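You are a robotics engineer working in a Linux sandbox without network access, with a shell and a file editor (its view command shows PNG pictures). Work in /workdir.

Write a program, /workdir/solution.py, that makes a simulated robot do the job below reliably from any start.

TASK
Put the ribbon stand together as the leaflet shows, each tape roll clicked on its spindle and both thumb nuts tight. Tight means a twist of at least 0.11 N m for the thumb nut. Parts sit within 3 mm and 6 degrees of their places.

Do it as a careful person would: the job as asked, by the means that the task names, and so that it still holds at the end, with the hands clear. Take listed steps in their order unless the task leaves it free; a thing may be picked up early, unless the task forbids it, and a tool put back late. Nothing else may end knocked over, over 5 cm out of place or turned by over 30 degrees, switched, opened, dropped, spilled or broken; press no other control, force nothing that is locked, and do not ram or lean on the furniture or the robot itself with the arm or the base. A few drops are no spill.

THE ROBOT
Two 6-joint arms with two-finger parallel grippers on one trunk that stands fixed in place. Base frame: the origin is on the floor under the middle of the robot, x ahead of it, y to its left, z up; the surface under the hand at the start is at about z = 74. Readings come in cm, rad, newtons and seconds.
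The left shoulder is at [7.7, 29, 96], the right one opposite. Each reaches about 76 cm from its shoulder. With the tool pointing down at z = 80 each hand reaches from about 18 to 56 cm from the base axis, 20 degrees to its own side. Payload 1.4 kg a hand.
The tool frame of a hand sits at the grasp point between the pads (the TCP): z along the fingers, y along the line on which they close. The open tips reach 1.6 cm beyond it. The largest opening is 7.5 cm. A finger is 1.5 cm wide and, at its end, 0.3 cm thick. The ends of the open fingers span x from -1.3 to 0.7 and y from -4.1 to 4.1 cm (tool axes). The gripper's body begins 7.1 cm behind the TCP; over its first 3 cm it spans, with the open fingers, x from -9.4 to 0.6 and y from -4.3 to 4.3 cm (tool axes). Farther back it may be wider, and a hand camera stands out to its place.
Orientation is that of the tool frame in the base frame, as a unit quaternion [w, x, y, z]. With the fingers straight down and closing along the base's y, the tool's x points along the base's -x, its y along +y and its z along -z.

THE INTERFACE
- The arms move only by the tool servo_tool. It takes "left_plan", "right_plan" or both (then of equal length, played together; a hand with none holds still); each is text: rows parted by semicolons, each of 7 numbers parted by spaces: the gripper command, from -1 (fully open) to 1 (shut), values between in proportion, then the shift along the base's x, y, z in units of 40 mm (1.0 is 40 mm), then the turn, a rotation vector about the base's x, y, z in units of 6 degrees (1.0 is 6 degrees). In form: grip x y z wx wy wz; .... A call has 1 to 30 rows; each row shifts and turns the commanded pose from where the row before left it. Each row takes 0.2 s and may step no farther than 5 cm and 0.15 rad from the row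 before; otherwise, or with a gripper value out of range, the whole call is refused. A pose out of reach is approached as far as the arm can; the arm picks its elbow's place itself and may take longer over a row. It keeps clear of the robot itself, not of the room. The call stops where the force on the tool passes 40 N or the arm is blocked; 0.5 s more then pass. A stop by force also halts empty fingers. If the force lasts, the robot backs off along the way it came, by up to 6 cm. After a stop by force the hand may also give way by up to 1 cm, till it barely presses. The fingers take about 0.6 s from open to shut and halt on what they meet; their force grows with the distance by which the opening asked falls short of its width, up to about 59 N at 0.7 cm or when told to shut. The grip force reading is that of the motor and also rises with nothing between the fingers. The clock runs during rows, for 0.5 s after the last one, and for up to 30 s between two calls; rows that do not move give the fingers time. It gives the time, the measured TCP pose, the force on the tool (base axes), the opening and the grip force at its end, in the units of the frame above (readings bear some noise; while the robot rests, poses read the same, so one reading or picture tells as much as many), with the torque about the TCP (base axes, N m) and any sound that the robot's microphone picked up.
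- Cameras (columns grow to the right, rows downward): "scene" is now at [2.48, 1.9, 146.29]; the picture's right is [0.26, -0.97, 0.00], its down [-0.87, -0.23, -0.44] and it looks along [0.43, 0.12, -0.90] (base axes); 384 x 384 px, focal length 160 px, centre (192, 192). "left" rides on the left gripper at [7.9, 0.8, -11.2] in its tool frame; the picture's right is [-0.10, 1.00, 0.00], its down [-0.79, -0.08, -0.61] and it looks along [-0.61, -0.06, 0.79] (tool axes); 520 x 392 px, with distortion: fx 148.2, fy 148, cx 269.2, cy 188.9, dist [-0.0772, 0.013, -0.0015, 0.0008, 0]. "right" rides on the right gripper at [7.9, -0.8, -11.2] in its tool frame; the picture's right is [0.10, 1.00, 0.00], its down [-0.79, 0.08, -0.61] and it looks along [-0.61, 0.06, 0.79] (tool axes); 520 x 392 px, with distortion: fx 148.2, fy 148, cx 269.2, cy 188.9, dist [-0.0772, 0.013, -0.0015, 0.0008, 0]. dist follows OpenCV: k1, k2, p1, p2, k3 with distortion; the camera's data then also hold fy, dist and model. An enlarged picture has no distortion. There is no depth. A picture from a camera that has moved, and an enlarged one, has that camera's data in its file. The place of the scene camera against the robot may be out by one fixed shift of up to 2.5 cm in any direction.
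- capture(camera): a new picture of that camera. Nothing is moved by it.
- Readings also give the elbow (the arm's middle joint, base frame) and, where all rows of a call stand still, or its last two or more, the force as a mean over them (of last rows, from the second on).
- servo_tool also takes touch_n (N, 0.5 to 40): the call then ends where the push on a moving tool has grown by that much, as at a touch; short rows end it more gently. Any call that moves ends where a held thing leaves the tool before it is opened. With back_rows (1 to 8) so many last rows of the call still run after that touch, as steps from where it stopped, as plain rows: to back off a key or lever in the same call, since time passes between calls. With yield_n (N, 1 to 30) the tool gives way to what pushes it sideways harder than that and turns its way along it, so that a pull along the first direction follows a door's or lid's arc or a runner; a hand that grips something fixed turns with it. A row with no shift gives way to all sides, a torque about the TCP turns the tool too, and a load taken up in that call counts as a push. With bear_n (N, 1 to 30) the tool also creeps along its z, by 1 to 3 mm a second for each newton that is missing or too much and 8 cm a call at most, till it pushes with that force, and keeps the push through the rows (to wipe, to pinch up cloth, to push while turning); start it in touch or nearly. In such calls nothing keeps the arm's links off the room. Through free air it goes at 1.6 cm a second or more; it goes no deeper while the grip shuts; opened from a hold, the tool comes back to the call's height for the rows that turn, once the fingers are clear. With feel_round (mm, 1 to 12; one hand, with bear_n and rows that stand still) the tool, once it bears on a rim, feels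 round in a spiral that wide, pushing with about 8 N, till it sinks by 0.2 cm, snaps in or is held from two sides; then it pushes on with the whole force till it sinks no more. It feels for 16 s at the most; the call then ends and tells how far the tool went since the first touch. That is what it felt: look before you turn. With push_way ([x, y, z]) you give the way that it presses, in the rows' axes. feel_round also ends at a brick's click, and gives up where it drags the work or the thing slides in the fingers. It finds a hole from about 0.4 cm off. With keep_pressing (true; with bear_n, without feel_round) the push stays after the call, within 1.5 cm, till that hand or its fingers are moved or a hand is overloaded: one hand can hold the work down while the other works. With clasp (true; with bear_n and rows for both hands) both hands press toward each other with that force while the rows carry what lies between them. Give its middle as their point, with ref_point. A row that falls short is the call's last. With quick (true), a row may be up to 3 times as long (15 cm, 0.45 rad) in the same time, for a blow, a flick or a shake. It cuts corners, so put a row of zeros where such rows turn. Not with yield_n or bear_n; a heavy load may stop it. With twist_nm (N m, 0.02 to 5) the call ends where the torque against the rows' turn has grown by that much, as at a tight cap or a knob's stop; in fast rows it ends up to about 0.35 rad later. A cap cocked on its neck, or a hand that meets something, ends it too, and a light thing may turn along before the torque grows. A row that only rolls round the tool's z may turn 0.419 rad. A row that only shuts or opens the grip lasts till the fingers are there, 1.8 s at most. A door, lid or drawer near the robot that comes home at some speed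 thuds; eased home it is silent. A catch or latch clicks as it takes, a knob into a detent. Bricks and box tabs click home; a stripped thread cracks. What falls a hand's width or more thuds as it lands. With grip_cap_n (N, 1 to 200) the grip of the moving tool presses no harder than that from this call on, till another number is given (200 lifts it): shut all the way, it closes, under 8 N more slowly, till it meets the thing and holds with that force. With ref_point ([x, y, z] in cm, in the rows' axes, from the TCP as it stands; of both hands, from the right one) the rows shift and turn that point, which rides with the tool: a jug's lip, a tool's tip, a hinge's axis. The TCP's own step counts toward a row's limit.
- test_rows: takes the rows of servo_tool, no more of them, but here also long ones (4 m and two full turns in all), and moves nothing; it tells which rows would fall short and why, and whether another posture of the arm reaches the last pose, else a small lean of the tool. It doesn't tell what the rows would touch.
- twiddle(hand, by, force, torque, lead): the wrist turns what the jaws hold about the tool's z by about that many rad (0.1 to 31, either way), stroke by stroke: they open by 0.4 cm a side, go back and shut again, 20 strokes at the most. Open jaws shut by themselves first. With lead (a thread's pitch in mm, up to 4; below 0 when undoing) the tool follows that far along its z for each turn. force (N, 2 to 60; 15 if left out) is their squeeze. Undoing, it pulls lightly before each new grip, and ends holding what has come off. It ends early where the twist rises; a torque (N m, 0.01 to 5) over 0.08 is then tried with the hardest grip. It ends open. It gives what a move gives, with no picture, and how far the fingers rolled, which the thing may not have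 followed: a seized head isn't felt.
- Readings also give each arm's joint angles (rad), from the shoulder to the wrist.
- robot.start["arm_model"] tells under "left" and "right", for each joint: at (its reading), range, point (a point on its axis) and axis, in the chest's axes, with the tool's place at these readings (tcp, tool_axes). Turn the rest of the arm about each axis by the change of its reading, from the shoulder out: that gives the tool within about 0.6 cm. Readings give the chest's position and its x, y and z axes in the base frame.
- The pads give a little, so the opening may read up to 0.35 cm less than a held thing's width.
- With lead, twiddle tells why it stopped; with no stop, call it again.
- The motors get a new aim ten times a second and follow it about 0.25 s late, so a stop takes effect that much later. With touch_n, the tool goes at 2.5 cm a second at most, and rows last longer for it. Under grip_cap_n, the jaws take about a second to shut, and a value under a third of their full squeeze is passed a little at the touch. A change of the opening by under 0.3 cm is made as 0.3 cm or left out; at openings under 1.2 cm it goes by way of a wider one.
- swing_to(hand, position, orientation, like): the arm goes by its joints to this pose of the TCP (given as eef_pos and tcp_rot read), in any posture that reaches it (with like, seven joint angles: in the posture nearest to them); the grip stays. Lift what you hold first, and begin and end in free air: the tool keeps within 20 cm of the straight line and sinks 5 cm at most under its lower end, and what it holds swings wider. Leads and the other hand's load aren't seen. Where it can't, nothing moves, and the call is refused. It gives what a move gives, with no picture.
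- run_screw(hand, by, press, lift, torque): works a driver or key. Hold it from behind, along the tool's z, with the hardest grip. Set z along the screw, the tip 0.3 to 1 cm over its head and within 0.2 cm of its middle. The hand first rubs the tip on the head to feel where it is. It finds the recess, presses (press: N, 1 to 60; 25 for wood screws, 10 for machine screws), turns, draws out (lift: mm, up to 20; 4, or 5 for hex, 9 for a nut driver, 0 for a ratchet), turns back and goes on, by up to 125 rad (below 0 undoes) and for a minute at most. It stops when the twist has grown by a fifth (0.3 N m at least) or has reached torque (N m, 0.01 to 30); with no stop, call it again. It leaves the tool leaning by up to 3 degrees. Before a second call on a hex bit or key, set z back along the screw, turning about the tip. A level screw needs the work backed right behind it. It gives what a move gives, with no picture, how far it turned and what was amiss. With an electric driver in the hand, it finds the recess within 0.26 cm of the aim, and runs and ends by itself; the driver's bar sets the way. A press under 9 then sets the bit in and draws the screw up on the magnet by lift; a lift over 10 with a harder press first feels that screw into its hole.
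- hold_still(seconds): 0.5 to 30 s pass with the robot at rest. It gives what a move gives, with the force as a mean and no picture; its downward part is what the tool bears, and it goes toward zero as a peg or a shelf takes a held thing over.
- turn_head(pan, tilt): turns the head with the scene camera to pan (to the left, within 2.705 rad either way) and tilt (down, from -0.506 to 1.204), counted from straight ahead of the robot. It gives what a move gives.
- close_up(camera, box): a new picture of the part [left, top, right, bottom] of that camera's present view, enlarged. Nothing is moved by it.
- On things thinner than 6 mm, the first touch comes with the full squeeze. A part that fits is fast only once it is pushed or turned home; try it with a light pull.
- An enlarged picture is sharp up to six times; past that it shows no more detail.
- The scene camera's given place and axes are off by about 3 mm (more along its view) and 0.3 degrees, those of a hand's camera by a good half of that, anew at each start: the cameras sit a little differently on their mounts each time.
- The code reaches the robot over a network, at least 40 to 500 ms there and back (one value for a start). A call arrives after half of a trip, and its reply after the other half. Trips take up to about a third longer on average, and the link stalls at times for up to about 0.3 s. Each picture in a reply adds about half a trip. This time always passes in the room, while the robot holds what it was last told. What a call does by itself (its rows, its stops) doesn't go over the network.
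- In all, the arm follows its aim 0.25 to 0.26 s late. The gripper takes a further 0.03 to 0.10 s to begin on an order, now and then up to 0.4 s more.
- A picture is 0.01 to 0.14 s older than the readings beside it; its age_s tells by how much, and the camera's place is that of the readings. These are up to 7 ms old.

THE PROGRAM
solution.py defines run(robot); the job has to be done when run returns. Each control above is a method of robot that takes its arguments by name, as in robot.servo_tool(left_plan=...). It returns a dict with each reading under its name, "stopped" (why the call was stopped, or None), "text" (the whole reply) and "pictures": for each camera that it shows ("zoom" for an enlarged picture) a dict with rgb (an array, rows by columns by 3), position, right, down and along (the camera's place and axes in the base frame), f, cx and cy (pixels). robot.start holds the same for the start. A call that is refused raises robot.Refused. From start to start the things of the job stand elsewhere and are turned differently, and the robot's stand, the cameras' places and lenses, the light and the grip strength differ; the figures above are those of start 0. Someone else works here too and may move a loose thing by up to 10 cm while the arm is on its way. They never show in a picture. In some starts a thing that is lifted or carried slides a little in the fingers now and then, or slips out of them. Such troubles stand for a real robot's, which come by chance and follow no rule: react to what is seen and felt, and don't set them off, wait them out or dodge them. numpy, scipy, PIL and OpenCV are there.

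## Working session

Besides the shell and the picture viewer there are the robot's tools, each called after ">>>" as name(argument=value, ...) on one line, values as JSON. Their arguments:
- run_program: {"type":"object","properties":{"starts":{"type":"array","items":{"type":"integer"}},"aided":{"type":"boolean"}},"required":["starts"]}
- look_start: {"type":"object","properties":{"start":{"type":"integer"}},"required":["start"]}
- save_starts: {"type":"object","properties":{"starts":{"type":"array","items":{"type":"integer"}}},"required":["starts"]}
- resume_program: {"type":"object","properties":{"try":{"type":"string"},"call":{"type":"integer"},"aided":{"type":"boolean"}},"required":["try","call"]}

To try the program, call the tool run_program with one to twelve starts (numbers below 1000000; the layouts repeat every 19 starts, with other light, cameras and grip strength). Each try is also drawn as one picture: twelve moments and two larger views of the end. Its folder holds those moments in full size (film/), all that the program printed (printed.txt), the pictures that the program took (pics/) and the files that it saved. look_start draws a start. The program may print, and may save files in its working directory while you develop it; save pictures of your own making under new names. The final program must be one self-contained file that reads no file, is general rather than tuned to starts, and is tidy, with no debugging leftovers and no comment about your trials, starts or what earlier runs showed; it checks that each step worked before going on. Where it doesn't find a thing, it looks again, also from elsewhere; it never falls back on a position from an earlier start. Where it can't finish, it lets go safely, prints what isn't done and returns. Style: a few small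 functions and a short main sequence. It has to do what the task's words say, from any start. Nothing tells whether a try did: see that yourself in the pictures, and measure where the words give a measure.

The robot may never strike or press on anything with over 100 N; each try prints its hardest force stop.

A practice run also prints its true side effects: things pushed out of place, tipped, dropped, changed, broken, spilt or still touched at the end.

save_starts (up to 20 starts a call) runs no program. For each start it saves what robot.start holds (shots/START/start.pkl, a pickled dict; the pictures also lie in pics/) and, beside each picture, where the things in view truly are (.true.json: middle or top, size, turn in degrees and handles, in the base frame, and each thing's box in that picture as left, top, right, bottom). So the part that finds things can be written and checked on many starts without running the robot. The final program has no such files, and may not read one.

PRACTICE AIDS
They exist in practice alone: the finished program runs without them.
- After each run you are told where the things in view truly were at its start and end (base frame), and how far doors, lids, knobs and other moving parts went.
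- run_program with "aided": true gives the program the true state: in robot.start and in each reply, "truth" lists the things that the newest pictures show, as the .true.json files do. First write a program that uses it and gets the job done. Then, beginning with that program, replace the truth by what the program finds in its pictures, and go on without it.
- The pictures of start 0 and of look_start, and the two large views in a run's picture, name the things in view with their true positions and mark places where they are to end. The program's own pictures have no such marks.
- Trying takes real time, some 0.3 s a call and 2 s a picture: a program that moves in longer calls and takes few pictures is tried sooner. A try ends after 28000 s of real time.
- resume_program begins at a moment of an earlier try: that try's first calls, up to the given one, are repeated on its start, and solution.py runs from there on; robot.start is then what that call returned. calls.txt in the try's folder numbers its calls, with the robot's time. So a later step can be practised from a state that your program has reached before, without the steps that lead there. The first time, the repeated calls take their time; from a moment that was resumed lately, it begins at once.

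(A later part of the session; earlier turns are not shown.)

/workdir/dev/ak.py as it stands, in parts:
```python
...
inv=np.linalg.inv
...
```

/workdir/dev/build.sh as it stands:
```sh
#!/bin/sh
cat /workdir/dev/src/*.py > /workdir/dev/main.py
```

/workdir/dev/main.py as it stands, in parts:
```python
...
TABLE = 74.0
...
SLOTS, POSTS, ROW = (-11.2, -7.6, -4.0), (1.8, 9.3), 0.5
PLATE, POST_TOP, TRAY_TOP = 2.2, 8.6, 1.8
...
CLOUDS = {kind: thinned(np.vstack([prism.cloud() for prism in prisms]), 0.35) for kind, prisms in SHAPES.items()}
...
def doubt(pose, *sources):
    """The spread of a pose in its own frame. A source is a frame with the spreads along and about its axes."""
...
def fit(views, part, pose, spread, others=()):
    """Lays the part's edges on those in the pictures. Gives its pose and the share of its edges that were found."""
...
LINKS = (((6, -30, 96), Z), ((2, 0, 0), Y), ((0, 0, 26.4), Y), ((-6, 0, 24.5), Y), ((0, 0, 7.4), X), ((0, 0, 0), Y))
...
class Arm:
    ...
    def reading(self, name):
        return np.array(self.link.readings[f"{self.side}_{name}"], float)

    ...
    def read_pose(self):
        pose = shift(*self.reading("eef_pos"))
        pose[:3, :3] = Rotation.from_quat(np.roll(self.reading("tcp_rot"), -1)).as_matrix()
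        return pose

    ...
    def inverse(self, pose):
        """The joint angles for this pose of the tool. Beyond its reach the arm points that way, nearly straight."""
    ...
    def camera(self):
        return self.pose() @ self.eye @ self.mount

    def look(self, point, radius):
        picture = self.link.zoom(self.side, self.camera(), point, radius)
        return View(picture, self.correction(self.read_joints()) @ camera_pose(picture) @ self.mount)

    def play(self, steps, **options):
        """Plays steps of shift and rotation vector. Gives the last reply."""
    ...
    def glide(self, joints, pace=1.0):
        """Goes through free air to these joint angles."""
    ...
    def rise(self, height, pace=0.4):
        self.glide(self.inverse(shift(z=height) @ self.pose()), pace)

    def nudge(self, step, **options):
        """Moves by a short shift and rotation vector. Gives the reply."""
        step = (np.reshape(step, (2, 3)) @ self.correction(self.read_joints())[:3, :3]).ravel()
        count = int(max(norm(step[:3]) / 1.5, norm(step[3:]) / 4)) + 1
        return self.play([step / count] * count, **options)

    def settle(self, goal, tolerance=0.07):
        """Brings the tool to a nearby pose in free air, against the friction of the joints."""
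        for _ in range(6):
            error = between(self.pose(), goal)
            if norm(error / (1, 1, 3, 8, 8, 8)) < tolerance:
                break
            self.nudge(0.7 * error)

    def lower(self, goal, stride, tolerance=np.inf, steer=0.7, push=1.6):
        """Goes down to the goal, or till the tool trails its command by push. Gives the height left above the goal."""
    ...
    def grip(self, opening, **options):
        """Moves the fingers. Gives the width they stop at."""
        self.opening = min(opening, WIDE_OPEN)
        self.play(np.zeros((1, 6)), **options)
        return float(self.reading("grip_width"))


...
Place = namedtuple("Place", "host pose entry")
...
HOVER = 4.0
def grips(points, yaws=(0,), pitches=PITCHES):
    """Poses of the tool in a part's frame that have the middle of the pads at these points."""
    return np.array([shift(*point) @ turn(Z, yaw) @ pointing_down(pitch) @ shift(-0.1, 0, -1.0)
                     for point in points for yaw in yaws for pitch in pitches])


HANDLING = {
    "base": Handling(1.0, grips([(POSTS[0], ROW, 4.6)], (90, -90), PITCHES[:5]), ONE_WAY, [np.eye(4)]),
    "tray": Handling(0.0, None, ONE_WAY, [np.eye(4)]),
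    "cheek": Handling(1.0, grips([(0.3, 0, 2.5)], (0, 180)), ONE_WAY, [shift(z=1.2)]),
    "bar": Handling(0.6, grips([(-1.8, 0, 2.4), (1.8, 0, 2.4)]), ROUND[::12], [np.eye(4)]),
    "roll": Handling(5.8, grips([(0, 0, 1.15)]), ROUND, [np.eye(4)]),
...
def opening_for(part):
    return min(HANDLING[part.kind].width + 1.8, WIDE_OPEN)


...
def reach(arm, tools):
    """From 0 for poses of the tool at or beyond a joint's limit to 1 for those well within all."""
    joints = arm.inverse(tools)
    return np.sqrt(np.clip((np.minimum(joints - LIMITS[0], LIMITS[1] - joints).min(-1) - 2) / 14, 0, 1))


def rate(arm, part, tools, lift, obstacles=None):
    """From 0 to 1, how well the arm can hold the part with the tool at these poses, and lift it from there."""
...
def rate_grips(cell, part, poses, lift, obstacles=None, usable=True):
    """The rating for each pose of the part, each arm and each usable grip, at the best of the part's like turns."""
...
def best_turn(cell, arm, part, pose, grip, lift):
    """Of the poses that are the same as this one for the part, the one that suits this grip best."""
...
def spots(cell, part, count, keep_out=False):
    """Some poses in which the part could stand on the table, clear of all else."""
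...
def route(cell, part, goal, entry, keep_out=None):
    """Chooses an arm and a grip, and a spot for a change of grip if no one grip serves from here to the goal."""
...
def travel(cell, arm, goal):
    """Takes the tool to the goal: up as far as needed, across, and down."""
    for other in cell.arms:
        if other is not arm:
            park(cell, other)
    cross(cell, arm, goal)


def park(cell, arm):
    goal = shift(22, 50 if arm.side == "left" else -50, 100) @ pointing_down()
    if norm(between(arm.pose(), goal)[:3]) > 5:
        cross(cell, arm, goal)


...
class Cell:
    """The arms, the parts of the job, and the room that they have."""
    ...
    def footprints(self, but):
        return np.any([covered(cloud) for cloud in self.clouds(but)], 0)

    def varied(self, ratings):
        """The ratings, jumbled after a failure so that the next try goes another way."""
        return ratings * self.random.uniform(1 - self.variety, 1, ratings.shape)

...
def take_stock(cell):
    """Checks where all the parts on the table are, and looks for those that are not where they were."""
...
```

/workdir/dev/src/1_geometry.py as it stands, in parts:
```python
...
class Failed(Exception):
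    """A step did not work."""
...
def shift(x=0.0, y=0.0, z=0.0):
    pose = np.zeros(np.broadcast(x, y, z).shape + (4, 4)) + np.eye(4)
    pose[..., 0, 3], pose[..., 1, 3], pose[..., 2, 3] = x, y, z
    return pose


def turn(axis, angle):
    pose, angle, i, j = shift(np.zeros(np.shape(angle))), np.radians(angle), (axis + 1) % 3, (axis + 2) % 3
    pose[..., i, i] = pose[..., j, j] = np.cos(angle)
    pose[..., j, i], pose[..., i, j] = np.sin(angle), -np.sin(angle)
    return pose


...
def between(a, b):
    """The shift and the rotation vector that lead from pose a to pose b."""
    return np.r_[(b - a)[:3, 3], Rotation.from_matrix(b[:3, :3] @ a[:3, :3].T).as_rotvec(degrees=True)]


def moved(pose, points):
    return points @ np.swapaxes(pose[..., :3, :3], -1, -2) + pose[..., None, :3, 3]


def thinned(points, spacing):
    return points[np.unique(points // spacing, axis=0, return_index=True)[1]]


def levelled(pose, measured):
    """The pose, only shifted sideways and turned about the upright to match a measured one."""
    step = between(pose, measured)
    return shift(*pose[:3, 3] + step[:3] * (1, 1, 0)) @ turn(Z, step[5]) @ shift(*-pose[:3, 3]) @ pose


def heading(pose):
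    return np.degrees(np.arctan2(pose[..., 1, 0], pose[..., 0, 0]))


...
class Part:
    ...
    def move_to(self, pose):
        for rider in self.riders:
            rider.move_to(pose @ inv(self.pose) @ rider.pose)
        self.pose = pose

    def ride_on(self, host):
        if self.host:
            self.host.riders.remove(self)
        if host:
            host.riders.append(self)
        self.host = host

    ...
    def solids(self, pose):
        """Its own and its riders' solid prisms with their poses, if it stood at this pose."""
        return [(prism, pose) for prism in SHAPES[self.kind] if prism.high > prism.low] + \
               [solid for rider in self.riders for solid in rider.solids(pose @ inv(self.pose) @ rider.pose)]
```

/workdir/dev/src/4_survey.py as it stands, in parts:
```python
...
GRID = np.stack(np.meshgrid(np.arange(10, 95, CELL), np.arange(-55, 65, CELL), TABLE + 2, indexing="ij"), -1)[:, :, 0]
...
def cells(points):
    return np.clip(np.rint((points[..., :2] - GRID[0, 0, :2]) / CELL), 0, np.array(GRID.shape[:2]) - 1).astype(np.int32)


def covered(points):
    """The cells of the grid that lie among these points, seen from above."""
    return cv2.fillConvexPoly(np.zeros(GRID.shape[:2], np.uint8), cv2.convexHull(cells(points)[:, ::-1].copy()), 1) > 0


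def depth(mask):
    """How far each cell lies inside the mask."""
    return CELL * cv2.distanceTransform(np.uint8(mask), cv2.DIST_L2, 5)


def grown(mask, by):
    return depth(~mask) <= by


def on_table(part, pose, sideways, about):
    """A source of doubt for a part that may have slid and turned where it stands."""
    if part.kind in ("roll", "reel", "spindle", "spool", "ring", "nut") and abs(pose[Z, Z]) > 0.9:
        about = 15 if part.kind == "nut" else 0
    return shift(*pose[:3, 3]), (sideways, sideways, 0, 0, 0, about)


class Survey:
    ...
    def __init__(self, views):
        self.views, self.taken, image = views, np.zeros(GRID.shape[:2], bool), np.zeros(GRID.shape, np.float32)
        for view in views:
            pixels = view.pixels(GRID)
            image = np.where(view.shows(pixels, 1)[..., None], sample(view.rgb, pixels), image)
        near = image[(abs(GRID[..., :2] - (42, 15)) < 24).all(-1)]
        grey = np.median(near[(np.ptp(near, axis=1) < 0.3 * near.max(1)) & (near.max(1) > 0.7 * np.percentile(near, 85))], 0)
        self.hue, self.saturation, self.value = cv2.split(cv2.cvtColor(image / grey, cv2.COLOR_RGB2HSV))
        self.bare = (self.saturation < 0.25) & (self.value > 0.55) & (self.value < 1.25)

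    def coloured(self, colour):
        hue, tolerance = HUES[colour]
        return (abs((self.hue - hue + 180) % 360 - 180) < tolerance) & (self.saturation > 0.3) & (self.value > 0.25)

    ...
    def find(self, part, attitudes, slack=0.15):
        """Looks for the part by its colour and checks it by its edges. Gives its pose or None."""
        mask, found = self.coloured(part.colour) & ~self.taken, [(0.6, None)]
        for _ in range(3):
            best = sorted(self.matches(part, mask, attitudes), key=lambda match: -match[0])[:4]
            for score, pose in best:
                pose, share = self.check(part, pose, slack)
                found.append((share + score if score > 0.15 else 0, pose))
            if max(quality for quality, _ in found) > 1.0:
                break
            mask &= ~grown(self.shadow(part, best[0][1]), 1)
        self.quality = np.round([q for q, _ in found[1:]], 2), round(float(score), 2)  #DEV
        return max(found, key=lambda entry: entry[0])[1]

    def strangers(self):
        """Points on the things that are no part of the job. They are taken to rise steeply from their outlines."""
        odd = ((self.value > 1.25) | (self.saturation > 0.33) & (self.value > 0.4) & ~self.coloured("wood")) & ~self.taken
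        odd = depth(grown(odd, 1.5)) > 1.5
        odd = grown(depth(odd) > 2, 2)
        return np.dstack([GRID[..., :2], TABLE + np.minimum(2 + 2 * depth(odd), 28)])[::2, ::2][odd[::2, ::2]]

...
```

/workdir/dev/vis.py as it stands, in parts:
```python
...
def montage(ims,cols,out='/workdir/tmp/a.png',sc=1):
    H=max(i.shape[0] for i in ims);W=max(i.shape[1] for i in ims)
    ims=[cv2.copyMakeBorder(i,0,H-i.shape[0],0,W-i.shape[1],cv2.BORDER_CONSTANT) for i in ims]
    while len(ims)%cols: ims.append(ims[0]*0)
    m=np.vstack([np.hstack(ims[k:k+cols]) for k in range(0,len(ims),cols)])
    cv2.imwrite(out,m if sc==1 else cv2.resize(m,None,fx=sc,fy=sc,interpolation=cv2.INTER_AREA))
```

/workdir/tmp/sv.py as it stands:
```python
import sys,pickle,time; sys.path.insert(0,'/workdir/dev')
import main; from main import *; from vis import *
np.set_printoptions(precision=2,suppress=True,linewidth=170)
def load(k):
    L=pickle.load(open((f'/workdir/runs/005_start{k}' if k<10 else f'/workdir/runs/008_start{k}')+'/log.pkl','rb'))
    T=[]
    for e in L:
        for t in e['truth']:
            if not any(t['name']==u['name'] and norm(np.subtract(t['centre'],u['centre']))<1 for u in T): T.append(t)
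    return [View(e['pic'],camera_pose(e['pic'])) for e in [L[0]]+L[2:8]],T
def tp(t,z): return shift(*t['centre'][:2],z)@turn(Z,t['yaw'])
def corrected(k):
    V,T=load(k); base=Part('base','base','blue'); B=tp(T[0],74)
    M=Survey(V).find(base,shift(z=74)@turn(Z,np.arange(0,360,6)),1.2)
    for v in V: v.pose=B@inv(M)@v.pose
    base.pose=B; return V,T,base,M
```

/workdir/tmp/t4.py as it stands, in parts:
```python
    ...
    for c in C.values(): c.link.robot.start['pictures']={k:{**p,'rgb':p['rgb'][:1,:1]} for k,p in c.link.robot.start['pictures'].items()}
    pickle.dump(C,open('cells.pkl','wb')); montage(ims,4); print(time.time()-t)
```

View /workdir/tmp/a.png

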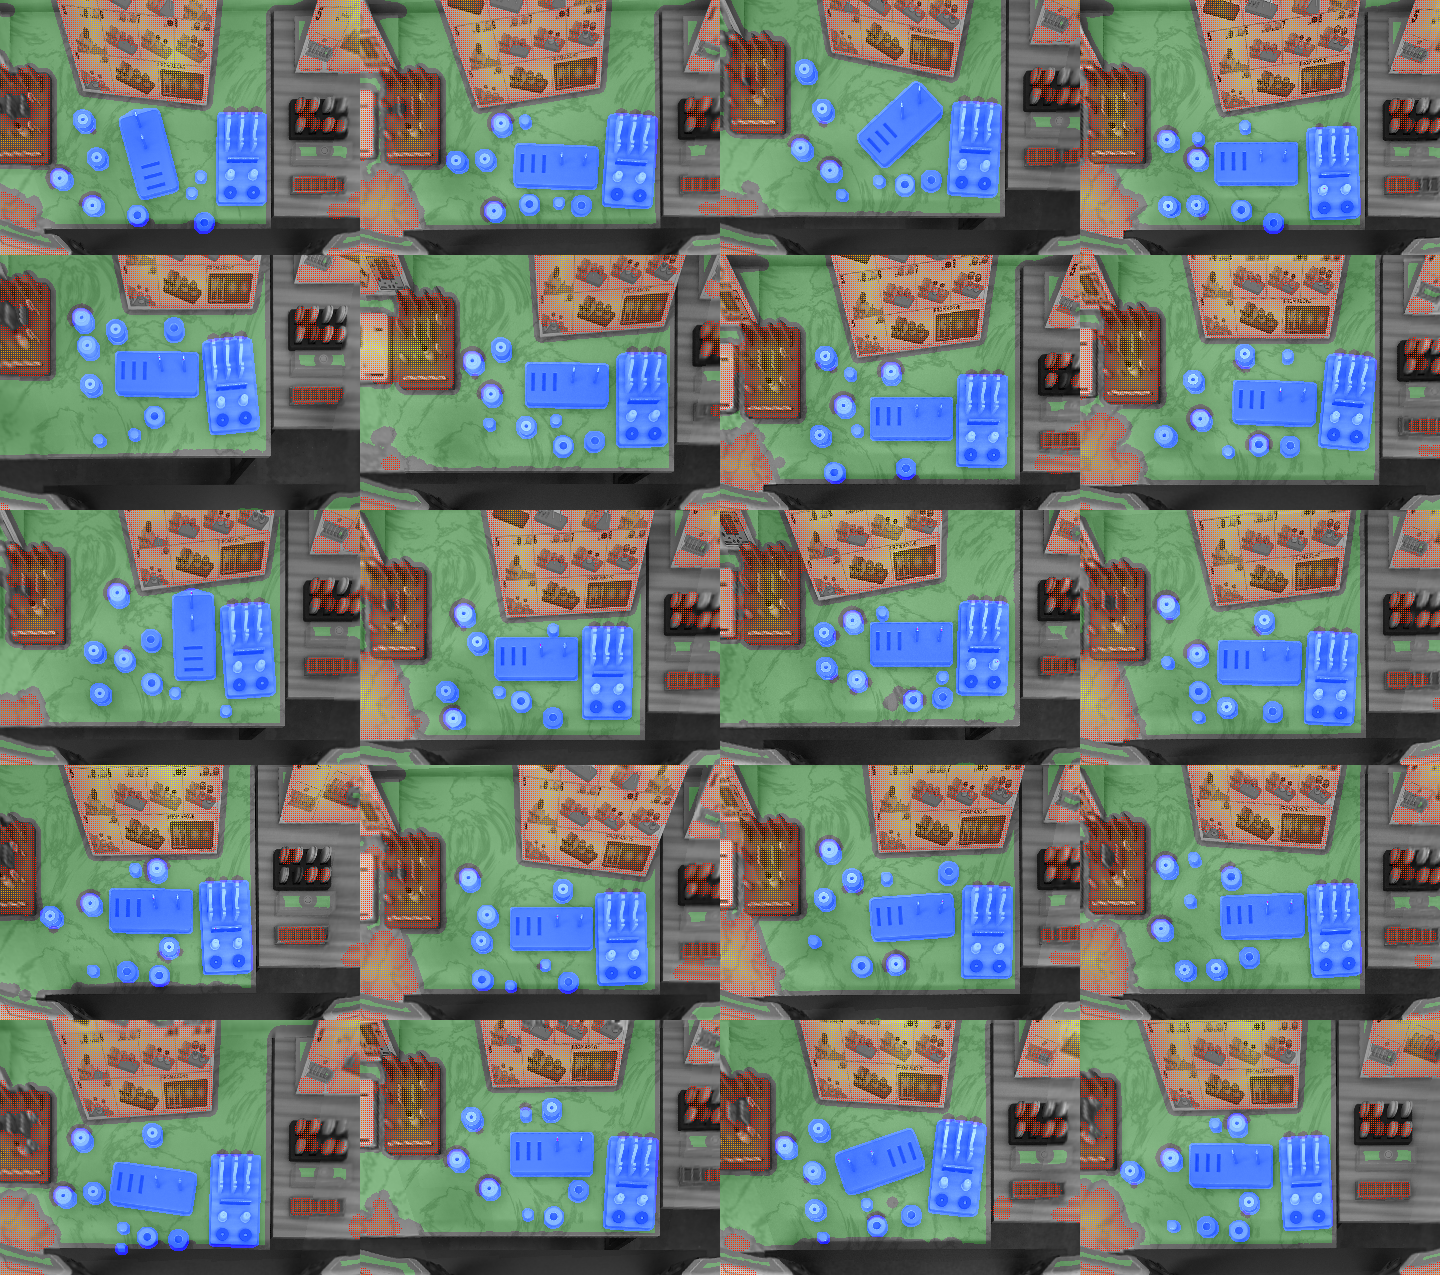

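```bash
cd /workdir; python3 - <<'E'
p='dev/src/4_survey.py'; s=open(p).read()
a=s.index('    def strangers(')
s=s[:a]+'''    def foreign(self):
        """The cells that show coloured things or printed paper which are no part of the job."""
        others = ~grown(self.taken, 1) & (GRID[..., X] > 21)
        printed = grown((cv2.morphologyEx(self.value, cv2.MORPH_GRADIENT, np.ones((3, 3))) > 0.4) & others, 2.5) & (self.value > 1.2)
        odd = (printed | (self.saturation > 0.33) & (self.value > 0.4) & ~self.coloured("wood")) & others
        return grown(depth(grown(odd, 2)) > 4.5, 2.5)

    def strangers(self):
        """Points on the foreign things, which are taken to rise steeply from their outlines."""
        odd = self.foreign()
        return np.dstack([GRID[..., :2], TABLE + np.minimum(2 + 2 * depth(odd), 28)])[::2, ::2][odd[::2, ::2]]

    def table_top(self):
        """The cells where a thing can be put down once the parts are out of the way."""
        top = depth(grown(depth(self.bare | self.taken) > 0.7, 1.2)) > 2.2
        return top & ~grown(self.foreign(), 1.5)
'''
s=s.replace("(self.value > 0.55) & (self.value < 1.25)","(self.value > 0.55)").replace("[(0.6, None)]","[(0.85, None)]").replace("for quality, _ in found) > 1.0:","for quality, _ in found) > 1.2:")
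open(p,'w').write(s)
E
cat > dev/src/7_skills.py <<'E'


# ---------------------------------------------------------------- picking and placing

HAND_DOUBT = np.repeat((0.35, 0.5), 3)


def middle(part, pose):
    return moved(pose, CLOUDS[part.kind]).mean(0)


def size(part):
    return norm(CLOUDS[part.kind] - CLOUDS[part.kind].mean(0), axis=1).max()


def surroundings(part):
    """The solids that may hide some of a part: its host and what else rides on that."""
    return [solid for solid in part.host.solids(part.host.pose) if not np.allclose(solid[1], part.pose)] if part.host else []


def sight(arm, part, pose, slack):
    """Measures a standing part with the hand's camera."""
    view = arm.look(middle(part, pose), max(size(part) + 2, 5.5))
    for wider in (1, 3):
        spread = doubt(pose, (view.pose, HAND_DOUBT * slack), on_table(part, pose, 0.5 * wider * slack, 3 * wider * slack))
        carried = [(prism, pose @ inv(part.pose) @ place) for prism, place in surroundings(part)]
        measured, share = fit([view], part, pose, spread, carried)
        if share > 0.4:
            return measured
    raise Failed(f"the {part.name} is not where it was")


def check_hold(arm):
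    if arm.reading("grip_width") < 0.5 * HANDLING[arm.load.kind].width:
        part, arm.load = arm.load, None
        raise Failed(f"the {part.name} slipped out")


def pick(cell, arm, part, grip):
    pose = best_turn(cell, arm, part, part.pose, grip, 3)
    grip, arm.opening = inv(part.pose) @ pose @ grip, opening_for(part)
    travel(cell, arm, shift(z=HOVER + 1) @ part.pose @ grip)
    seen = sight(arm, part, part.pose, 1)
    arm.lower(shift(z=1.5) @ seen @ grip, 1.5, tolerance=0.5)
    seen = sight(arm, part, seen, 0.5)
    part.move_to(levelled(part.pose, seen))
    if arm.lower(seen @ grip, 0.9, tolerance=0.25) > 0.5:
        raise Failed(f"the fingers don't get down to the {part.name}")
    hold = inv(arm.pose()) @ seen
    if abs(arm.grip(0) + 0.15 - HANDLING[part.kind].width) > 0.4:
        raise Failed(f"the {part.name} is not between the fingers")
    arm.load, arm.hold, part.found = part, hold, False
    part.ride_on(None)


def measure_hold(arm, view, slack, others=()):
    """Measures how the held part sits between the fingers."""
    check_hold(arm)
    pose = arm.pose() @ arm.hold
    for wider in (1, 4):
        spreads = slack * np.array([0.25 * wider, 0.25, 0.25 * wider, 1.2, 3 * wider, 1.2])
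        measured, share = fit([view], arm.load, pose, doubt(pose, (arm.pose() @ shift(z=1), spreads)), others)
        if share > 0.45:
            arm.hold = inv(arm.pose()) @ measured
            return
    raise Failed(f"the {arm.load.name} can't be seen in the hand")


def let_go(arm, pose, host=None):
    part, arm.load = arm.load, None
    arm.grip(opening_for(part) - 0.4)
    part.move_to(pose)
    part.ride_on(host)
    part.found = True
    arm.rise(HOVER)


def put_down(cell, arm, spot):
    part = arm.load
    spot = best_turn(cell, arm, part, spot, inv(arm.hold), 3)
    arm.rise(3)
    travel(cell, arm, shift(z=3) @ spot @ inv(arm.hold))
    measure_hold(arm, arm.look(middle(part, arm.pose() @ arm.hold), max(size(part) + 1, 5.5)), 1)
    arm.lower(shift(z=0.4) @ spot @ inv(arm.hold), 1.2)
    left = arm.lower(shift(z=-0.8) @ spot @ inv(arm.hold), 0.5, push=0.7)
    check_hold(arm)
    if left > 1.6:
        raise Failed(f"something is in the way of the {part.name}")
    let_go(arm, spot)


def aim(arm, place, seat, host_pose, slack):
    """Measures the host and the held part in the same pictures. Gives the host's pose."""
    host, part = place.host, arm.load
    held = arm.pose() @ arm.hold
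    views = [arm.look((middle(part, held) + middle(part, host_pose @ seat)) / 2, max(size(part) + 1, 5.5))]
    if slack == 1:
        views.append(arm.look(middle(part, host_pose @ seat), 14))
    measure_hold(arm, views[0], slack)
    top = host.host or host
    pose = host_pose @ inv(host.pose) @ top.pose
    spread = doubt(pose, (views[0].pose, HAND_DOUBT * slack), on_table(top, pose, 0.5 * slack, 1.5 * slack))
    pose, share = fit(views, top, pose, spread, part.solids(arm.pose() @ arm.hold))
    if share < 0.35:
        raise Failed(f"the {top.name} is not where it was")
    top.move_to(levelled(top.pose, pose))
    return pose @ inv(top.pose) @ host.pose


def insert(cell, arm, place):
    """Lowers the held part into its place, and goes back up to aim anew if it catches."""
    host, part, entry = place.host, arm.load, place.entry
    seat = inv(host.pose) @ best_turn(cell, arm, part, host.pose @ place.pose, inv(arm.hold), entry + 1)
    arm.rise(3)
    travel(cell, arm, shift(z=entry + 2.2) @ host.pose @ seat @ inv(arm.hold))
    for attempt in range(4):
        seen = aim(arm, place, seat, host.pose, 1)
        arm.lower(shift(z=entry + 0.55) @ seen @ seat @ inv(arm.hold), 0.6)
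        seen = aim(arm, place, seat, seen, 0.4)
        tool = shift(*cell.random.normal(0, 0.08 * max(attempt - 1, 0), 2)) @ seen @ seat @ inv(arm.hold)
        if arm.lower(shift(z=entry - 0.5) @ tool, 0.35, tolerance=0.09) < 0.2 and arm.lower(shift(z=-0.8) @ tool, 1.1, steer=0.3) < 1.1:
            check_hold(arm)
            return seat
        arm.glide(arm.inverse(shift(z=entry + 1.8) @ tool), 0.3)
    raise Failed(f"the {part.name} does not go in")


def press_on(arm):
    """Presses down until the roll clicks on its spindle."""
    pressed, clicked = 0.0, False
    while pressed < 7 and not clicked:
        reply = arm.nudge((0, 0, -1.0 if pressed < 2 else -0.5, 0, 0, 0))
        pressed, clicked = pressed + (1.0 if pressed < 2 else 0.5), bool(reply.get("heard"))
        if reply["stopped"]:
            return clicked
    arm.nudge((0, 0, pressed - 0.7, 0, 0, 0))
    return clicked


def offset(arm, part, place):
    """How far a part that rides on its host is from its place, as the hand's camera sees it: in cm and in degrees."""
    host, others = place.host, [rider for rider in place.host.riders if rider is not part]
    views = [arm.look(middle(part, part.pose), radius) for radius in (max(size(part) + 1, 5.5), 14)]
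    part.ride_on(None)
    spread = doubt(host.pose, (views[0].pose, HAND_DOUBT), on_table(host, host.pose, 0.3, 1))
    seen, _ = fit(views, host, host.pose, spread, part.solids(part.pose))
    pose = seen @ inv(host.pose) @ part.pose
    measured, share = fit(views[:1], part, pose, doubt(pose, (pose, np.repeat((0.25, 3), 3))), host.solids(seen))
    part.ride_on(host)
    if share < 0.35:
        return np.inf, np.inf
    return norm(middle(part, measured) - middle(part, pose)), norm(between(pose, measured)[3:])


def bring(cell, part, place):
    """Takes the part to its place, by way of the table if the grip has to be changed. Gives the arm, which still holds it."""
    for _ in range(3):
        arm, grip, spot = route(cell, part, place.host.pose @ place.pose, place.entry)
        pick(cell, arm, part, grip)
        if spot is None:
            return arm, insert(cell, arm, place)
        put_down(cell, arm, spot)
    raise Failed(f"there is no way for the {part.name} to its place")


def fit_in(cell, part, place):
    arm, seat = bring(cell, part, place)
    let_go(arm, place.host.pose @ seat, place.host)
    cell.note = offset(arm, part, place)  #DEV


def click_on(cell, roll, spindle):
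    """Presses a tape roll on a spindle in the tray. From then on the two are one part, a reel."""
    arm, seat = bring(cell, roll, Place(spindle, shift(z=0.25), 2.05))
    clicked = press_on(arm)
    let_go(arm, spindle.pose @ seat, cell.tray)
    if not clicked:
        raise Failed(f"the {roll.name} did not click")
    roll.kind = "reel"
    spindle.ride_on(None)


# ---------------------------------------------------------------- the thumb nuts

SWEEP = 95
NUT_GRIP = HANDLING["nut"].grips[0]


def stroke_poses(arm, posts):
    """Poses of the tool from the start to the end of a clockwise stroke on a nut at each of these posts."""
    shoulder = (arm.mirror @ np.r_[LINKS[0][0], 1])[:2]
    outward = np.degrees(np.arctan2(*(posts[..., :2, 3] - shoulder).T[::-1]))
    return shift(*posts[..., :3, 3].T)[..., None, :, :] @ turn(Z, outward[..., None] + np.linspace(SWEEP, -SWEEP, 5)) @ NUT_GRIP


def stroke_ratings(cell, nuts):
    return np.array([reach(arm, shift(z=1) @ stroke_poses(arm, nuts)).min(-1) for arm in cell.arms])


def roll_tool(arm, angle, rows, **options):
    return arm.play([np.r_[0, 0, 0, arm.read_pose()[:3, Z] * angle / rows]] * rows, **options)


def tighten(cell, nut):
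    """Runs the nut down stroke by stroke, and ends with a slow turn until the twist rises."""
    arm = cell.arms[stroke_ratings(cell, nut.pose).argmax()]
    arm.opening, seen, snug = 4.4, nut.pose, False
    travel(cell, arm, shift(z=HOVER) @ stroke_poses(arm, seen)[0])
    seen = sight(arm, nut, seen, 1)
    arm.lower(stroke_poses(arm, seen)[0], 1.2, tolerance=0.3)
    for stroke in range(20):
        seen = sight(arm, nut, seen, 0.5) if stroke % 4 == 0 else seen
        start = stroke_poses(arm, seen)[0]
        arm.settle(start, 0.15)
        if abs(arm.grip(0) - 2.85) > 0.4:
            raise Failed(f"the {nut.name} is not between the fingers")
        if stroke == 0:
            arm.nudge((0, 0, -0.5, 0, 0, 0))
        reply = roll_tool(arm, 68, 24, twist_nm=0.3) if snug else roll_tool(arm, 2 * SWEEP, 9, twist_nm=0.1)
        arm.grip(4.4)
        if snug and reply["stopped"]:
            return arm.rise(HOVER)
        snug = bool(reply["stopped"])
        seen = shift(z=0 if snug else -0.05) @ seen
        roll_tool(arm, between(start, arm.pose())[5] % -360, 9)
    raise Failed(f"the {nut.name} does not get tight")


# ---------------------------------------------------------------- the base

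def outline(part, pose):
    return covered(moved(pose, CLOUDS[part.kind]))


def base_ratings(cell, poses, places):
    """For each pose of the base: how well the nuts can be turned there, and how many parts would need a second grip."""
    nuts = np.min([stroke_ratings(cell, poses @ places[nut].pose).max(0) for nut in cell.nuts], 0)
    regrips = np.zeros(len(poses))
    for part in (*cell.cheeks, cell.bar):
        direct = rate_grips(cell, part, part.pose[None], 3) * rate_grips(cell, part, poses[nuts > 0] @ places[part].pose, 3)
        regrips[nuts > 0] += 1.5 * (1 - direct.max((1, 2))) ** 3
    return nuts, regrips


def base_site(cell, places):
    """The pose for the base that lets the arms do the job with the least carrying, and the cells that it sweeps on its way."""
    base = cell.base
    x, y, yaw = np.mgrid[30:52:1.0, -12:26:1.5, -90:91:10].reshape(3, -1)
    poses = np.r_[base.pose[None], shift(x, y, TABLE) @ turn(Z, heading(base.pose) + yaw)]
    free = cell.table & ~grown(outline(cell.tray, cell.tray.pose), 2.0) & (GRID[..., X] > 24) | outline(base, base.pose)
    poses = poses[free[tuple(np.moveaxis(cells(moved(poses, thinned(CLOUDS["base"], 2))), -1, 0))].all(1)]
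    nuts, costs = base_ratings(cell, poses, places)
    steps = np.array([between(base.pose, pose) for pose in poses])
    carried = (rate_grips(cell, base, base.pose[None], 2) * rate_grips(cell, base, poses, 2)).max((1, 2))
    costs += np.where(nuts > 0.3, 2 * (1 - nuts), 100) + np.where(carried > 0.1, 1 - carried, 100) * steps.any(1) + \
        1.0 * (norm(steps, axis=1) > 0.01) + 0.03 * norm(steps[:, :2], axis=1) + 0.015 * abs(steps[:, 5])
    sites, post = [], shift(POSTS[0], ROW)
    for k in np.argsort(costs)[:300]:
        way = [shift(*(base.pose @ post + share * (poses[k] - base.pose) @ post)[:3, 3]) @
               turn(Z, heading(base.pose) + share * steps[k, 5]) @ inv(post) for share in np.linspace(0, 1, 5)]
        swept = np.any([outline(base, pose) for pose in way], 0)
        near = grown(swept, 1.2 if k else 0)
        blockers = [part for part in cell.on_table()[2:] if near[tuple(cells(moved(part.pose, CLOUDS[part.kind])).T)].any()]
        sites.append((costs[k] + len(blockers) + 100 * (swept & ~grown(free, 1.2)).any(), poses[k], swept, blockers))
    cell.note = min(site[0] for site in sites)  #DEV
    return min(sites, key=lambda site: site[0])[1:]


def carry_base(cell, site):
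    """Lifts the base by its middle post, just clear of the table, and sets it down at the site."""
    base, obstacles = cell.base, cell.obstacles(cell.base)
    ratings = cell.varied(rate_grips(cell, base, np.array([base.pose, site]), 2, obstacles).prod(0))
    arm, grip = np.unravel_index(ratings.argmax(), ratings.shape)
    arm, start = cell.arms[arm], base.pose
    pick(cell, arm, base, HANDLING["base"].grips[grip])
    tools = [arm.pose(), shift(z=(arm.pose() @ arm.hold - site)[Z, 3]) @ site @ inv(arm.hold)]
    whole = between(*tools)
    count = int(max(norm(whole[:2]) / 2.5, abs(whole[5]) / 7)) + 1
    for share in np.r_[0, 0, 0, np.linspace(0, 1, count + 1), 1]:
        goal = shift(*tools[0][:3, 3] + share * whole[:3] + (0, 0, 1.6)) @ turn(Z, share * whole[5]) @ shift(*-tools[0][:3, 3]) @ tools[0]
        arm.nudge(between(arm.pose(), goal))
    while arm.lower(shift(z=-1) @ tools[1], 1.0, steer=0.3, push=0.8) > 0 and arm.reading("force")[Z] < -4:
        pass
    let_go(arm, site)


def site_base(cell, places):
    """Brings the base within reach of the arms, if it isn't."""
    for moves in range(12):
        site, swept, blockers = base_site(cell, places)
        if np.allclose(site, cell.base.pose):
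            return
        for part in blockers:
            arm, grip, spot = route(cell, part, (site if places[part].host is cell.base else places[part].host.pose) @ places[part].pose,
                                    places[part].entry, grown(swept, 1.5))
            pick(cell, arm, part, grip)
            put_down(cell, arm, spot)
        carry_base(cell, site)
        take_stock(cell)
        if base_ratings(cell, cell.base.pose[None], places)[0] > 0.3:
            return
    raise Failed("the base can't be brought within reach")
E
cat > dev/src/8_main.py <<'E'


# ---------------------------------------------------------------- the job

def leaflet(cell):
    """The place of each part on the base, in the leaflet's order, with the height above it at which the part enters."""
    places = {cheek: (shift(x, ROW, PLATE) @ turn(Z, 90), 1.2) for cheek, x in zip(cell.cheeks, SLOTS)}
    places[cell.bar] = shift(SLOTS[1], ROW - 5.6, PLATE + 2.25), 2.05
    for roll, x in zip(cell.rolls, SLOTS):
        places[roll] = shift(x + 1.8, ROW + 1.3, PLATE + 3.95) @ turn(Y, 90) @ shift(z=-0.9), 3.6
    for pair, z in ((cell.spools[:2], PLATE), (cell.rings, PLATE + 2.2), (cell.spools[2:], PLATE + 3.0), (cell.nuts, POST_TOP - 0.35)):
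        places.update({part: (shift(x, ROW, z), POST_TOP - z) for part, x in zip(pair, POSTS)})
    return {part: Place(cell.base, *place) for part, place in places.items()}


def install(cell, part, place):
    if part.kind == "roll":
        click_on(cell, part, cell.spindles[cell.rolls.index(part)])
    if part.host is not cell.base:
        fit_in(cell, part, place)
    if part.kind == "nut":
        tighten(cell, part)


def recover(cell):
    """Frees the hands after a failure and finds out where everything is."""
    for arm in cell.arms:
        if arm.load:
            poses = spots(cell, arm.load, 200)
            ratings = rate(arm, arm.load, poses[:, None] @ HANDLING[arm.load.kind].turns @ inv(arm.hold), 3, cell.obstacles(None))
            put_down(cell, arm, poses[ratings.max(1).argmax()])
        elif arm.pose()[Z, 3] < TABLE + 12:
            arm.grip(max(arm.opening, arm.reading("grip_width") + 1.4))
            arm.rise(HOVER)
    if cell.table is not None:
        take_stock(cell)


def persist(cell, step, *arguments):
    """Does a step, and tries it again in other ways if it fails."""
    for attempt in range(6):
        try:
            cell.variety = min(0.35 * attempt, 0.9)
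            if attempt:
                recover(cell)
            return step(cell, *arguments)
        except Failed as failure:
            reason = failure
            log("FAILED", failure)  #DEV
    raise reason


def run(robot):
    cell = Cell(robot)
    places = leaflet(cell)
    left = list(places)
    try:
        persist(cell, calibrate)
        persist(cell, take_stock)
        persist(cell, site_base, places)
        while left:
            persist(cell, install, left[0], places[left[0]])
            left.pop(0)
    except Failed as failure:
        print(f"Stopped: {failure}. Not done: {', '.join(part.name for part in left)}.")
    for arm in cell.arms:
        park(cell, arm)
E
sh dev/build.sh; cd tmp; python3 t4.py | grep -i miss; cp a.png b.png
cat > t5.py <<'E'
from sv import *; from t4 import FakeRobot
import __main__; __main__.FakeRobot=FakeRobot
C=pickle.load(open('cells.pkl','rb')); ims=[]
def desc(arm,tool): 
    q=arm.inverse(tool); return f"{arm.side[0]}{np.degrees(np.arccos(-tool[2,2])):.0f}"
def go(cell,part,goal,entry,keep=None):
    out=''
    for _ in range(3):
        try: arm,grip,spot=route(cell,part,goal,entry,keep)
        except Failed as e: return 'FAIL '+str(e)
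        out+=desc(arm,part.pose@grip)+('~' if spot is not None else '')+f'({cell.note[2]:.2f})'; part.ride_on(None); part.found=True
        part.move_to(goal if spot is None else spot)
        if spot is None or keep is not None: return out
    return out+'FAIL'
for k in map(int,sys.argv[1:]):
    cell=C[k]; places=leaflet(cell); t=time.time(); site,swept,bl=base_site(cell,places); o=[]
    print(k,'base',cell.base.pose[:2,3],round(heading(cell.base.pose)),'->',site[:2,3],round(heading(site)),[b.name for b in bl],'cost %.1f'%cell.note,base_ratings(cell,site[None],places),'%.0fs'%(time.time()-t))
    im=np.zeros(GRID.shape,np.uint8); im[cell.table]=90; im[swept]=(90,140,90); im[cell.footprints(None)]=(200,120,60)
    for p in bl: o.append(p.name+':'+go(cell,p,site@places[p].pose,places[p].entry,grown(swept,1.5))); im[outline(p,p.pose)]=(0,200,255)
    r=rate_grips(cell,cell.base,np.array([cell.base.pose,site]),2,cell.obstacles(cell.base)).prod(0).max(); o.append('carry %.2f'%r)
    cell.base.move_to(site); im[outline(cell.base,site)&~(depth(outline(cell.base,site))>.5)]=(0,0,255)
    for p,pl in places.items():
        if not p.found and not p.host: continue
        s=p.name[:3]+p.name[-1]+':'
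        if p.kind=='roll':
            sp=cell.spindles[cell.rolls.index(p)]; s+=go(cell,p,sp.pose@shift(z=.25),2.05)+'|'; p.kind='reel'; p.ride_on(cell.tray); sp.ride_on(None)
        s+=go(cell,p,site@pl.pose,pl.entry); p.ride_on(cell.base); o.append(s)
    print('   ',' '.join(o),'%.0fs'%(time.time()-t),flush=True); ims.append(im[::-1,::-1].copy())
montage(ims,4,out=f'/workdir/tmp/p{sys.argv[1]}.png')
E
(python3 t5.py 0 1 2 3 4 5 6 7 > o1.txt 2>&1 & python3 t5.py 8 9 10 11 12 13 14 15 16 17 18 > o2.txt 2>&1; wait); cat o1.txt o2.txt
```

```text
MISSING ['nut 2']
0 base [43.7 15.2] 15 -> [40. 15.] 25 [] cost 1.3 (array([1.]), array([0.07])) 2s
    carry 1.00 che1:r10(0.85) che2:r10(0.47) che3:r30(0.41) bar1:r0(0.62) redl:l0(0.64)|l45~(0.22)l0(0.72) grel:r0(0.68)|l50(0.08) pinl:l0(0.74) goll:l0(0.81) rin1:l0(0.54) rin2:l20(0.34) purl:l0(0.84) teal:l0(0.84) nut1:l0(0.71) nut2:l0(0.71) 4s
1 base [39.5 -0.5] -92 -> [39.5 -0.5] -92 [] cost 0.0 (array([1.]), array([0.03])) 2s
    carry 1.00 che1:r20(0.71) che2:r10(0.44) che3:r10(0.52) bar1:r0(0.64) redl:r0(0.69)|l45~(0.22)l0(0.72) grel:r0(0.71)|l50~(0.23)l0(0.72) pinl:l0(0.69) goll:l20(0.58) rin1:r0(0.54) rin2:r0(0.54) purl:l0(0.84) teal:l20(0.65) nut1:l12(0.60) nut2:r0(0.71) 5s
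2 base [53.6  4.8] -47 -> [40.  16.5] 13 ['nut 2'] cost 4.2 (array([0.99]), array([0.08])) 2s
    nut 2:l0~(0.50) carry 0.29 che1:r10(0.83) che2:r20(0.44) che3:r30(0.41) bar1:r10(0.62) redl:r0(0.69)|l45~(0.22)l0(0.72) grel:r0(0.71)|r45~(0.25)l0(0.72) pinl:l0(0.74) goll:l0(0.79) rin1:l12(0.40) rin2:l30(0.23) purl:l45(0.24) teal:l0(0.75) nut1:l0(0.71) nut2:l0(0.71) 10s
3 base [40.5  6. ] -90 -> [40.5  6. ] -90 [] cost 0.6 (array([1.]), array([0.6])) 2s
    carry 1.00 che1:l45(0.30) che2:r30(0.36) che3:r20(0.48) bar1:r20(0.53) redl:r0(0.69)|l50~(0.21)l0(0.72) grel:r0(0.68)|l45~(0.24)l0(0.72) pinl:l0(0.74) goll:l0(0.80) rin1:l0(0.54) rin2:r0(0.54) purl:l0(0.84) teal:l0(0.84) nut1:l0(0.71) nut2:l0(0.71) 4s
4 base [55.59 12.5 ] -91 -> [38.  10.5] -81 ['red roll', 'nut 2'] cost 4.7 (array([0.98]), array([0.85])) 1s
    red roll:l0~(0.58) nut 2:l0~(0.50) carry 0.83 che1:r45(0.28) che2:r38(0.28) che3:r30(0.41) bar1:r20(0.53) redl:l20(0.48)|l45~(0.22)l0(0.72) grel:FAIL no hand can get at the green roll|l50~(0.09)l0(0.72) pinl:FAIL no hand can get at the pink spool goll:l30(0.49) rin1:l0(0.94) rin2:r0(0.54) purl:l0(0.84) teal:l38(0.25) nut1:l0(0.71) nut2:l0(0.71) 11s
5 base [51.81 -4.1 ] -91 -> [44. -6.] -91 ['purple spool', 'nut 2'] cost 3.5 (array([0.98]), array([0.01])) 3s
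    purple spool:l0~(0.71) nut 2:r0~(0.50) carry 0.83 che1:r20(0.75) che2:r10(0.47) che3:r10(0.52) bar1:r0(0.65) redl:r0(0.69)|l45~(0.22)l12(0.69) grel:r0(0.71)|r50~(0.19)l12(0.67) pinl:l20(0.48) goll:l30(0.34) rin1:r0(0.54) rin2:r0(0.54) purl:r0(0.84) teal:l30(0.38) nut1:l20(0.52) nut2:r0(0.71) 18s
6 base [40.5  1. ] -90 -> [40.5  1. ] -90 [] cost 0.4 (array([0.82]), array([0.08])) 2s
    carry 1.00 che1:r30(0.59) che2:r20(0.44) che3:r10(0.52) bar1:r10(0.62) redl:l12(0.23)|l45~(0.22)l0(0.72) grel:r0(0.71)|l45~(0.24)l0(0.72) pinl:l0(0.70) goll:l20(0.58) rin1:r0(0.54) rin2:r0(0.54) purl:l0(0.84) teal:l20(0.65) nut1:l0(0.71) nut2:l12(0.60) 5s
7 base [45.8  0. ] -92 -> [41.   4.5] -82 ['red roll'] cost 2.8 (array([0.92]), array([0.22])) 2s
    red roll:r0~(0.58) carry 0.95 che1:r30(0.53) che2:r30(0.38) che3:r20(0.48) bar1:r10(0.62) redl:r0(0.69)|l45~(0.22)l0(0.72) grel:r0(0.71)|r50~(0.23)l0(0.72) pinl:l0(0.74) goll:l0(0.62) rin1:r0(0.54) rin2:r0(0.54) purl:l0(0.84) teal:l30(0.49) nut1:r38(0.28) nut2:r0(0.71) 7s
8 base [52.8  0.1] 2 -> [38. 12.] 2 ['red roll', 'green roll', 'nut 1'] cost 5.2 (array([0.95]), array([0.02])) 2s
    red roll:l0~(0.58) green roll:l0~(0.58) nut 1:l0~(0.50) carry 0.47 che1:r20(0.75) che2:r20(0.44) che3:r20(0.48) bar1:r0(0.65) redl:l30(0.36)|l45~(0.22)l0(0.72) grel:l38(0.20)|l45~(0.24)l0(0.72) pinl:l38(0.27) goll:l0(0.78) rin1:l20(0.37) rin2:r30(0.21) purl:l0(0.84) teal:l0(0.84) nut1:l0(0.71) nut2:l0(0.71) 16s
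9 base [45.5  6. ] -90 -> [42.  6.] -90 ['nut 1'] cost 3.2 (array([0.88]), array([0.79])) 2s
    nut 1:l0~(0.50) carry 0.95 che1:l45(0.30) che2:r38(0.28) che3:r30(0.41) bar1:r20(0.53) redl:r0(0.69)|l45~(0.22)l0(0.72) grel:r0(0.71)|l45~(0.25)l0(0.72) pinl:l20(0.54) goll:l0(0.75) rin1:l0(0.54) rin2:r0(0.54) purl:l0(0.84) teal:l0(0.79) nut1:l0(0.71) nut2:l30(0.39) 12s
10 base [50.5  1. ] -90 -> [37.  13.5] -60 ['gold spool'] cost 3.6 (array([1.]), array([0.38])) 2s
    gold spool:l0~(0.71) carry 0.83 che1:r38(0.43) che2:r30(0.38) che3:r30(0.41) bar1:r20(0.53) redl:r0(0.69)|l45~(0.22)l0(0.72) grel:r0(0.71)|r50(0.03) pinl:l0(0.64) goll:l0(0.81) rin1:r12(0.39) rin2:r0(0.51) purl:l0(0.84) teal:l0(0.84) nut1:l30(0.39) nut2:l0(0.68) 9s
11 base [44.3  5. ] -91 -> [40.  6.] -91 [] cost 1.8 (array([1.]), array([0.59])) 2s
    carry 0.95 che1:r45(0.30) che2:r30(0.37) che3:r20(0.48) bar1:r20(0.53) redl:l0(0.63)|l45~(0.22)l0(0.72) grel:r0(0.71)|l45~(0.25)l0(0.72) pinl:l30(0.39) goll:l0(0.81) rin1:l0(0.54) rin2:r0(0.54) purl:l0(0.84) teal:l30(0.49) nut1:l0(0.71) nut2:l0(0.71) 5s
12 base [46.5 14.5] -91 -> [45.  16.5] -91 [] cost 2.4 (array([0.84]), array([1.03])) 2s
    carry 1.00 che1:l30(0.59) che2:l38(0.28) che3:l45(0.14) bar1:l20(0.55) redl:l0(0.69)|l45~(0.23)l180(0.74) grel:l12(0.55)|l50(0.03) pinl:l0(0.74) goll:l30(0.49) rin1:l0(0.54) rin2:l0(0.52) purl:l0(0.84) teal:l0(0.84) nut1:l0(0.71) nut2:l20(0.48) 5s
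13 base [40.5  1. ] -90 -> [40.5  1. ] -90 [] cost 0.4 (array([0.82]), array([0.08])) 2s
    carry 1.00 che1:r30(0.59) che2:r20(0.44) che3:r10(0.52) bar1:r10(0.62) redl:l20(0.49)|l45~(0.22)l0(0.72) grel:r0(0.71)|l45~(0.24)l0(0.72) pinl:l0(0.71) goll:l20(0.58) rin1:r0(0.54) rin2:r0(0.54) purl:l0(0.84) teal:r20(0.65) nut1:l0(0.71) nut2:r0(0.68) 4s
14 base [44.4  0.7] -86 -> [40.  0.] -86 [] cost 1.3 (array([0.95]), array([0.02])) 2s
    carry 0.95 che1:r20(0.74) che2:r20(0.44) che3:r10(0.52) bar1:r0(0.65) redl:r0(0.60)|l45~(0.22)l0(0.72) grel:r30(0.39)|l50~(0.23)l0(0.72) pinl:l30(0.29) goll:r0(0.78) rin1:r0(0.54) rin2:r0(0.54) purl:l0(0.84) teal:l20(0.65) nut1:l0(0.71) nut2:l20(0.50) 4s
15 base [44.6  4. ] -88 -> [42.   4.5] -88 [] cost 1.8 (array([0.82]), array([0.35])) 2s
    carry 0.95 che1:r38(0.42) che2:r30(0.38) che3:r20(0.48) bar1:r20(0.53) redl:l20(0.49)|l45~(0.22)l0(0.72) grel:r0(0.71)|l45~(0.24)l0(0.72) pinl:l0(0.73) goll:l20(0.55) rin1:r0(0.54) rin2:r0(0.54) purl:l0(0.84) teal:l0(0.72) nut1:l0(0.71) nut2:l30(0.39) 4s
16 base [38.9 13.8] -98 -> [38.9 13.8] -98 [] cost 0.6 (array([1.]), array([0.65])) 2s
    carry 1.00 che1:l20(0.69) che2:l30(0.33) che3:l45(0.20) bar1:l10(0.63) redl:l0(0.69)|l45~(0.23)l180(0.74) grel:r0(0.71)|l50(0.04) pinl:l0(0.74) goll:l0(0.81) rin1:l0(0.54) rin2:r0(0.54) purl:l0(0.84) teal:l12(0.71) nut1:l0(0.71) 4s
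17 base [50.5  1. ] -90 -> [40.  -1.5] -90 ['green roll'] cost 2.5 (array([1.]), array([0.01])) 2s
    green roll:l0~(0.58) carry 0.83 che1:r20(0.75) che2:r10(0.47) che3:r10(0.52) bar1:r0(0.65) redl:r0(0.69)|l45~(0.22)l0(0.72) grel:r45(0.18)|l50~(0.23)l0(0.72) pinl:l10(0.67) goll:l20(0.58) rin1:r0(0.54) rin2:r0(0.54) purl:l30(0.49) teal:l45(0.22) nut1:l38(0.28) nut2:r0(0.71) 7s
18 base [47.9 11.6] 109 -> [43.  10.5] 49 ['green roll'] cost 3.1 (array([0.98]), array([0.02])) 2s
    green roll:l0~(0.58) carry 1.00 che1:r20(0.75) che2:r20(0.44) che3:r10(0.48) bar1:r10(0.62) redl:r0(0.69)|l45~(0.23)l180(0.74) grel:r30(0.39)|l50(0.09) pinl:l0(0.74) goll:l0(0.79) rin1:l0(0.54) rin2:l12(0.38) purl:l0(0.84) teal:l0(0.77) nut1:l0(0.71) nut2:l0(0.71) 8s
```

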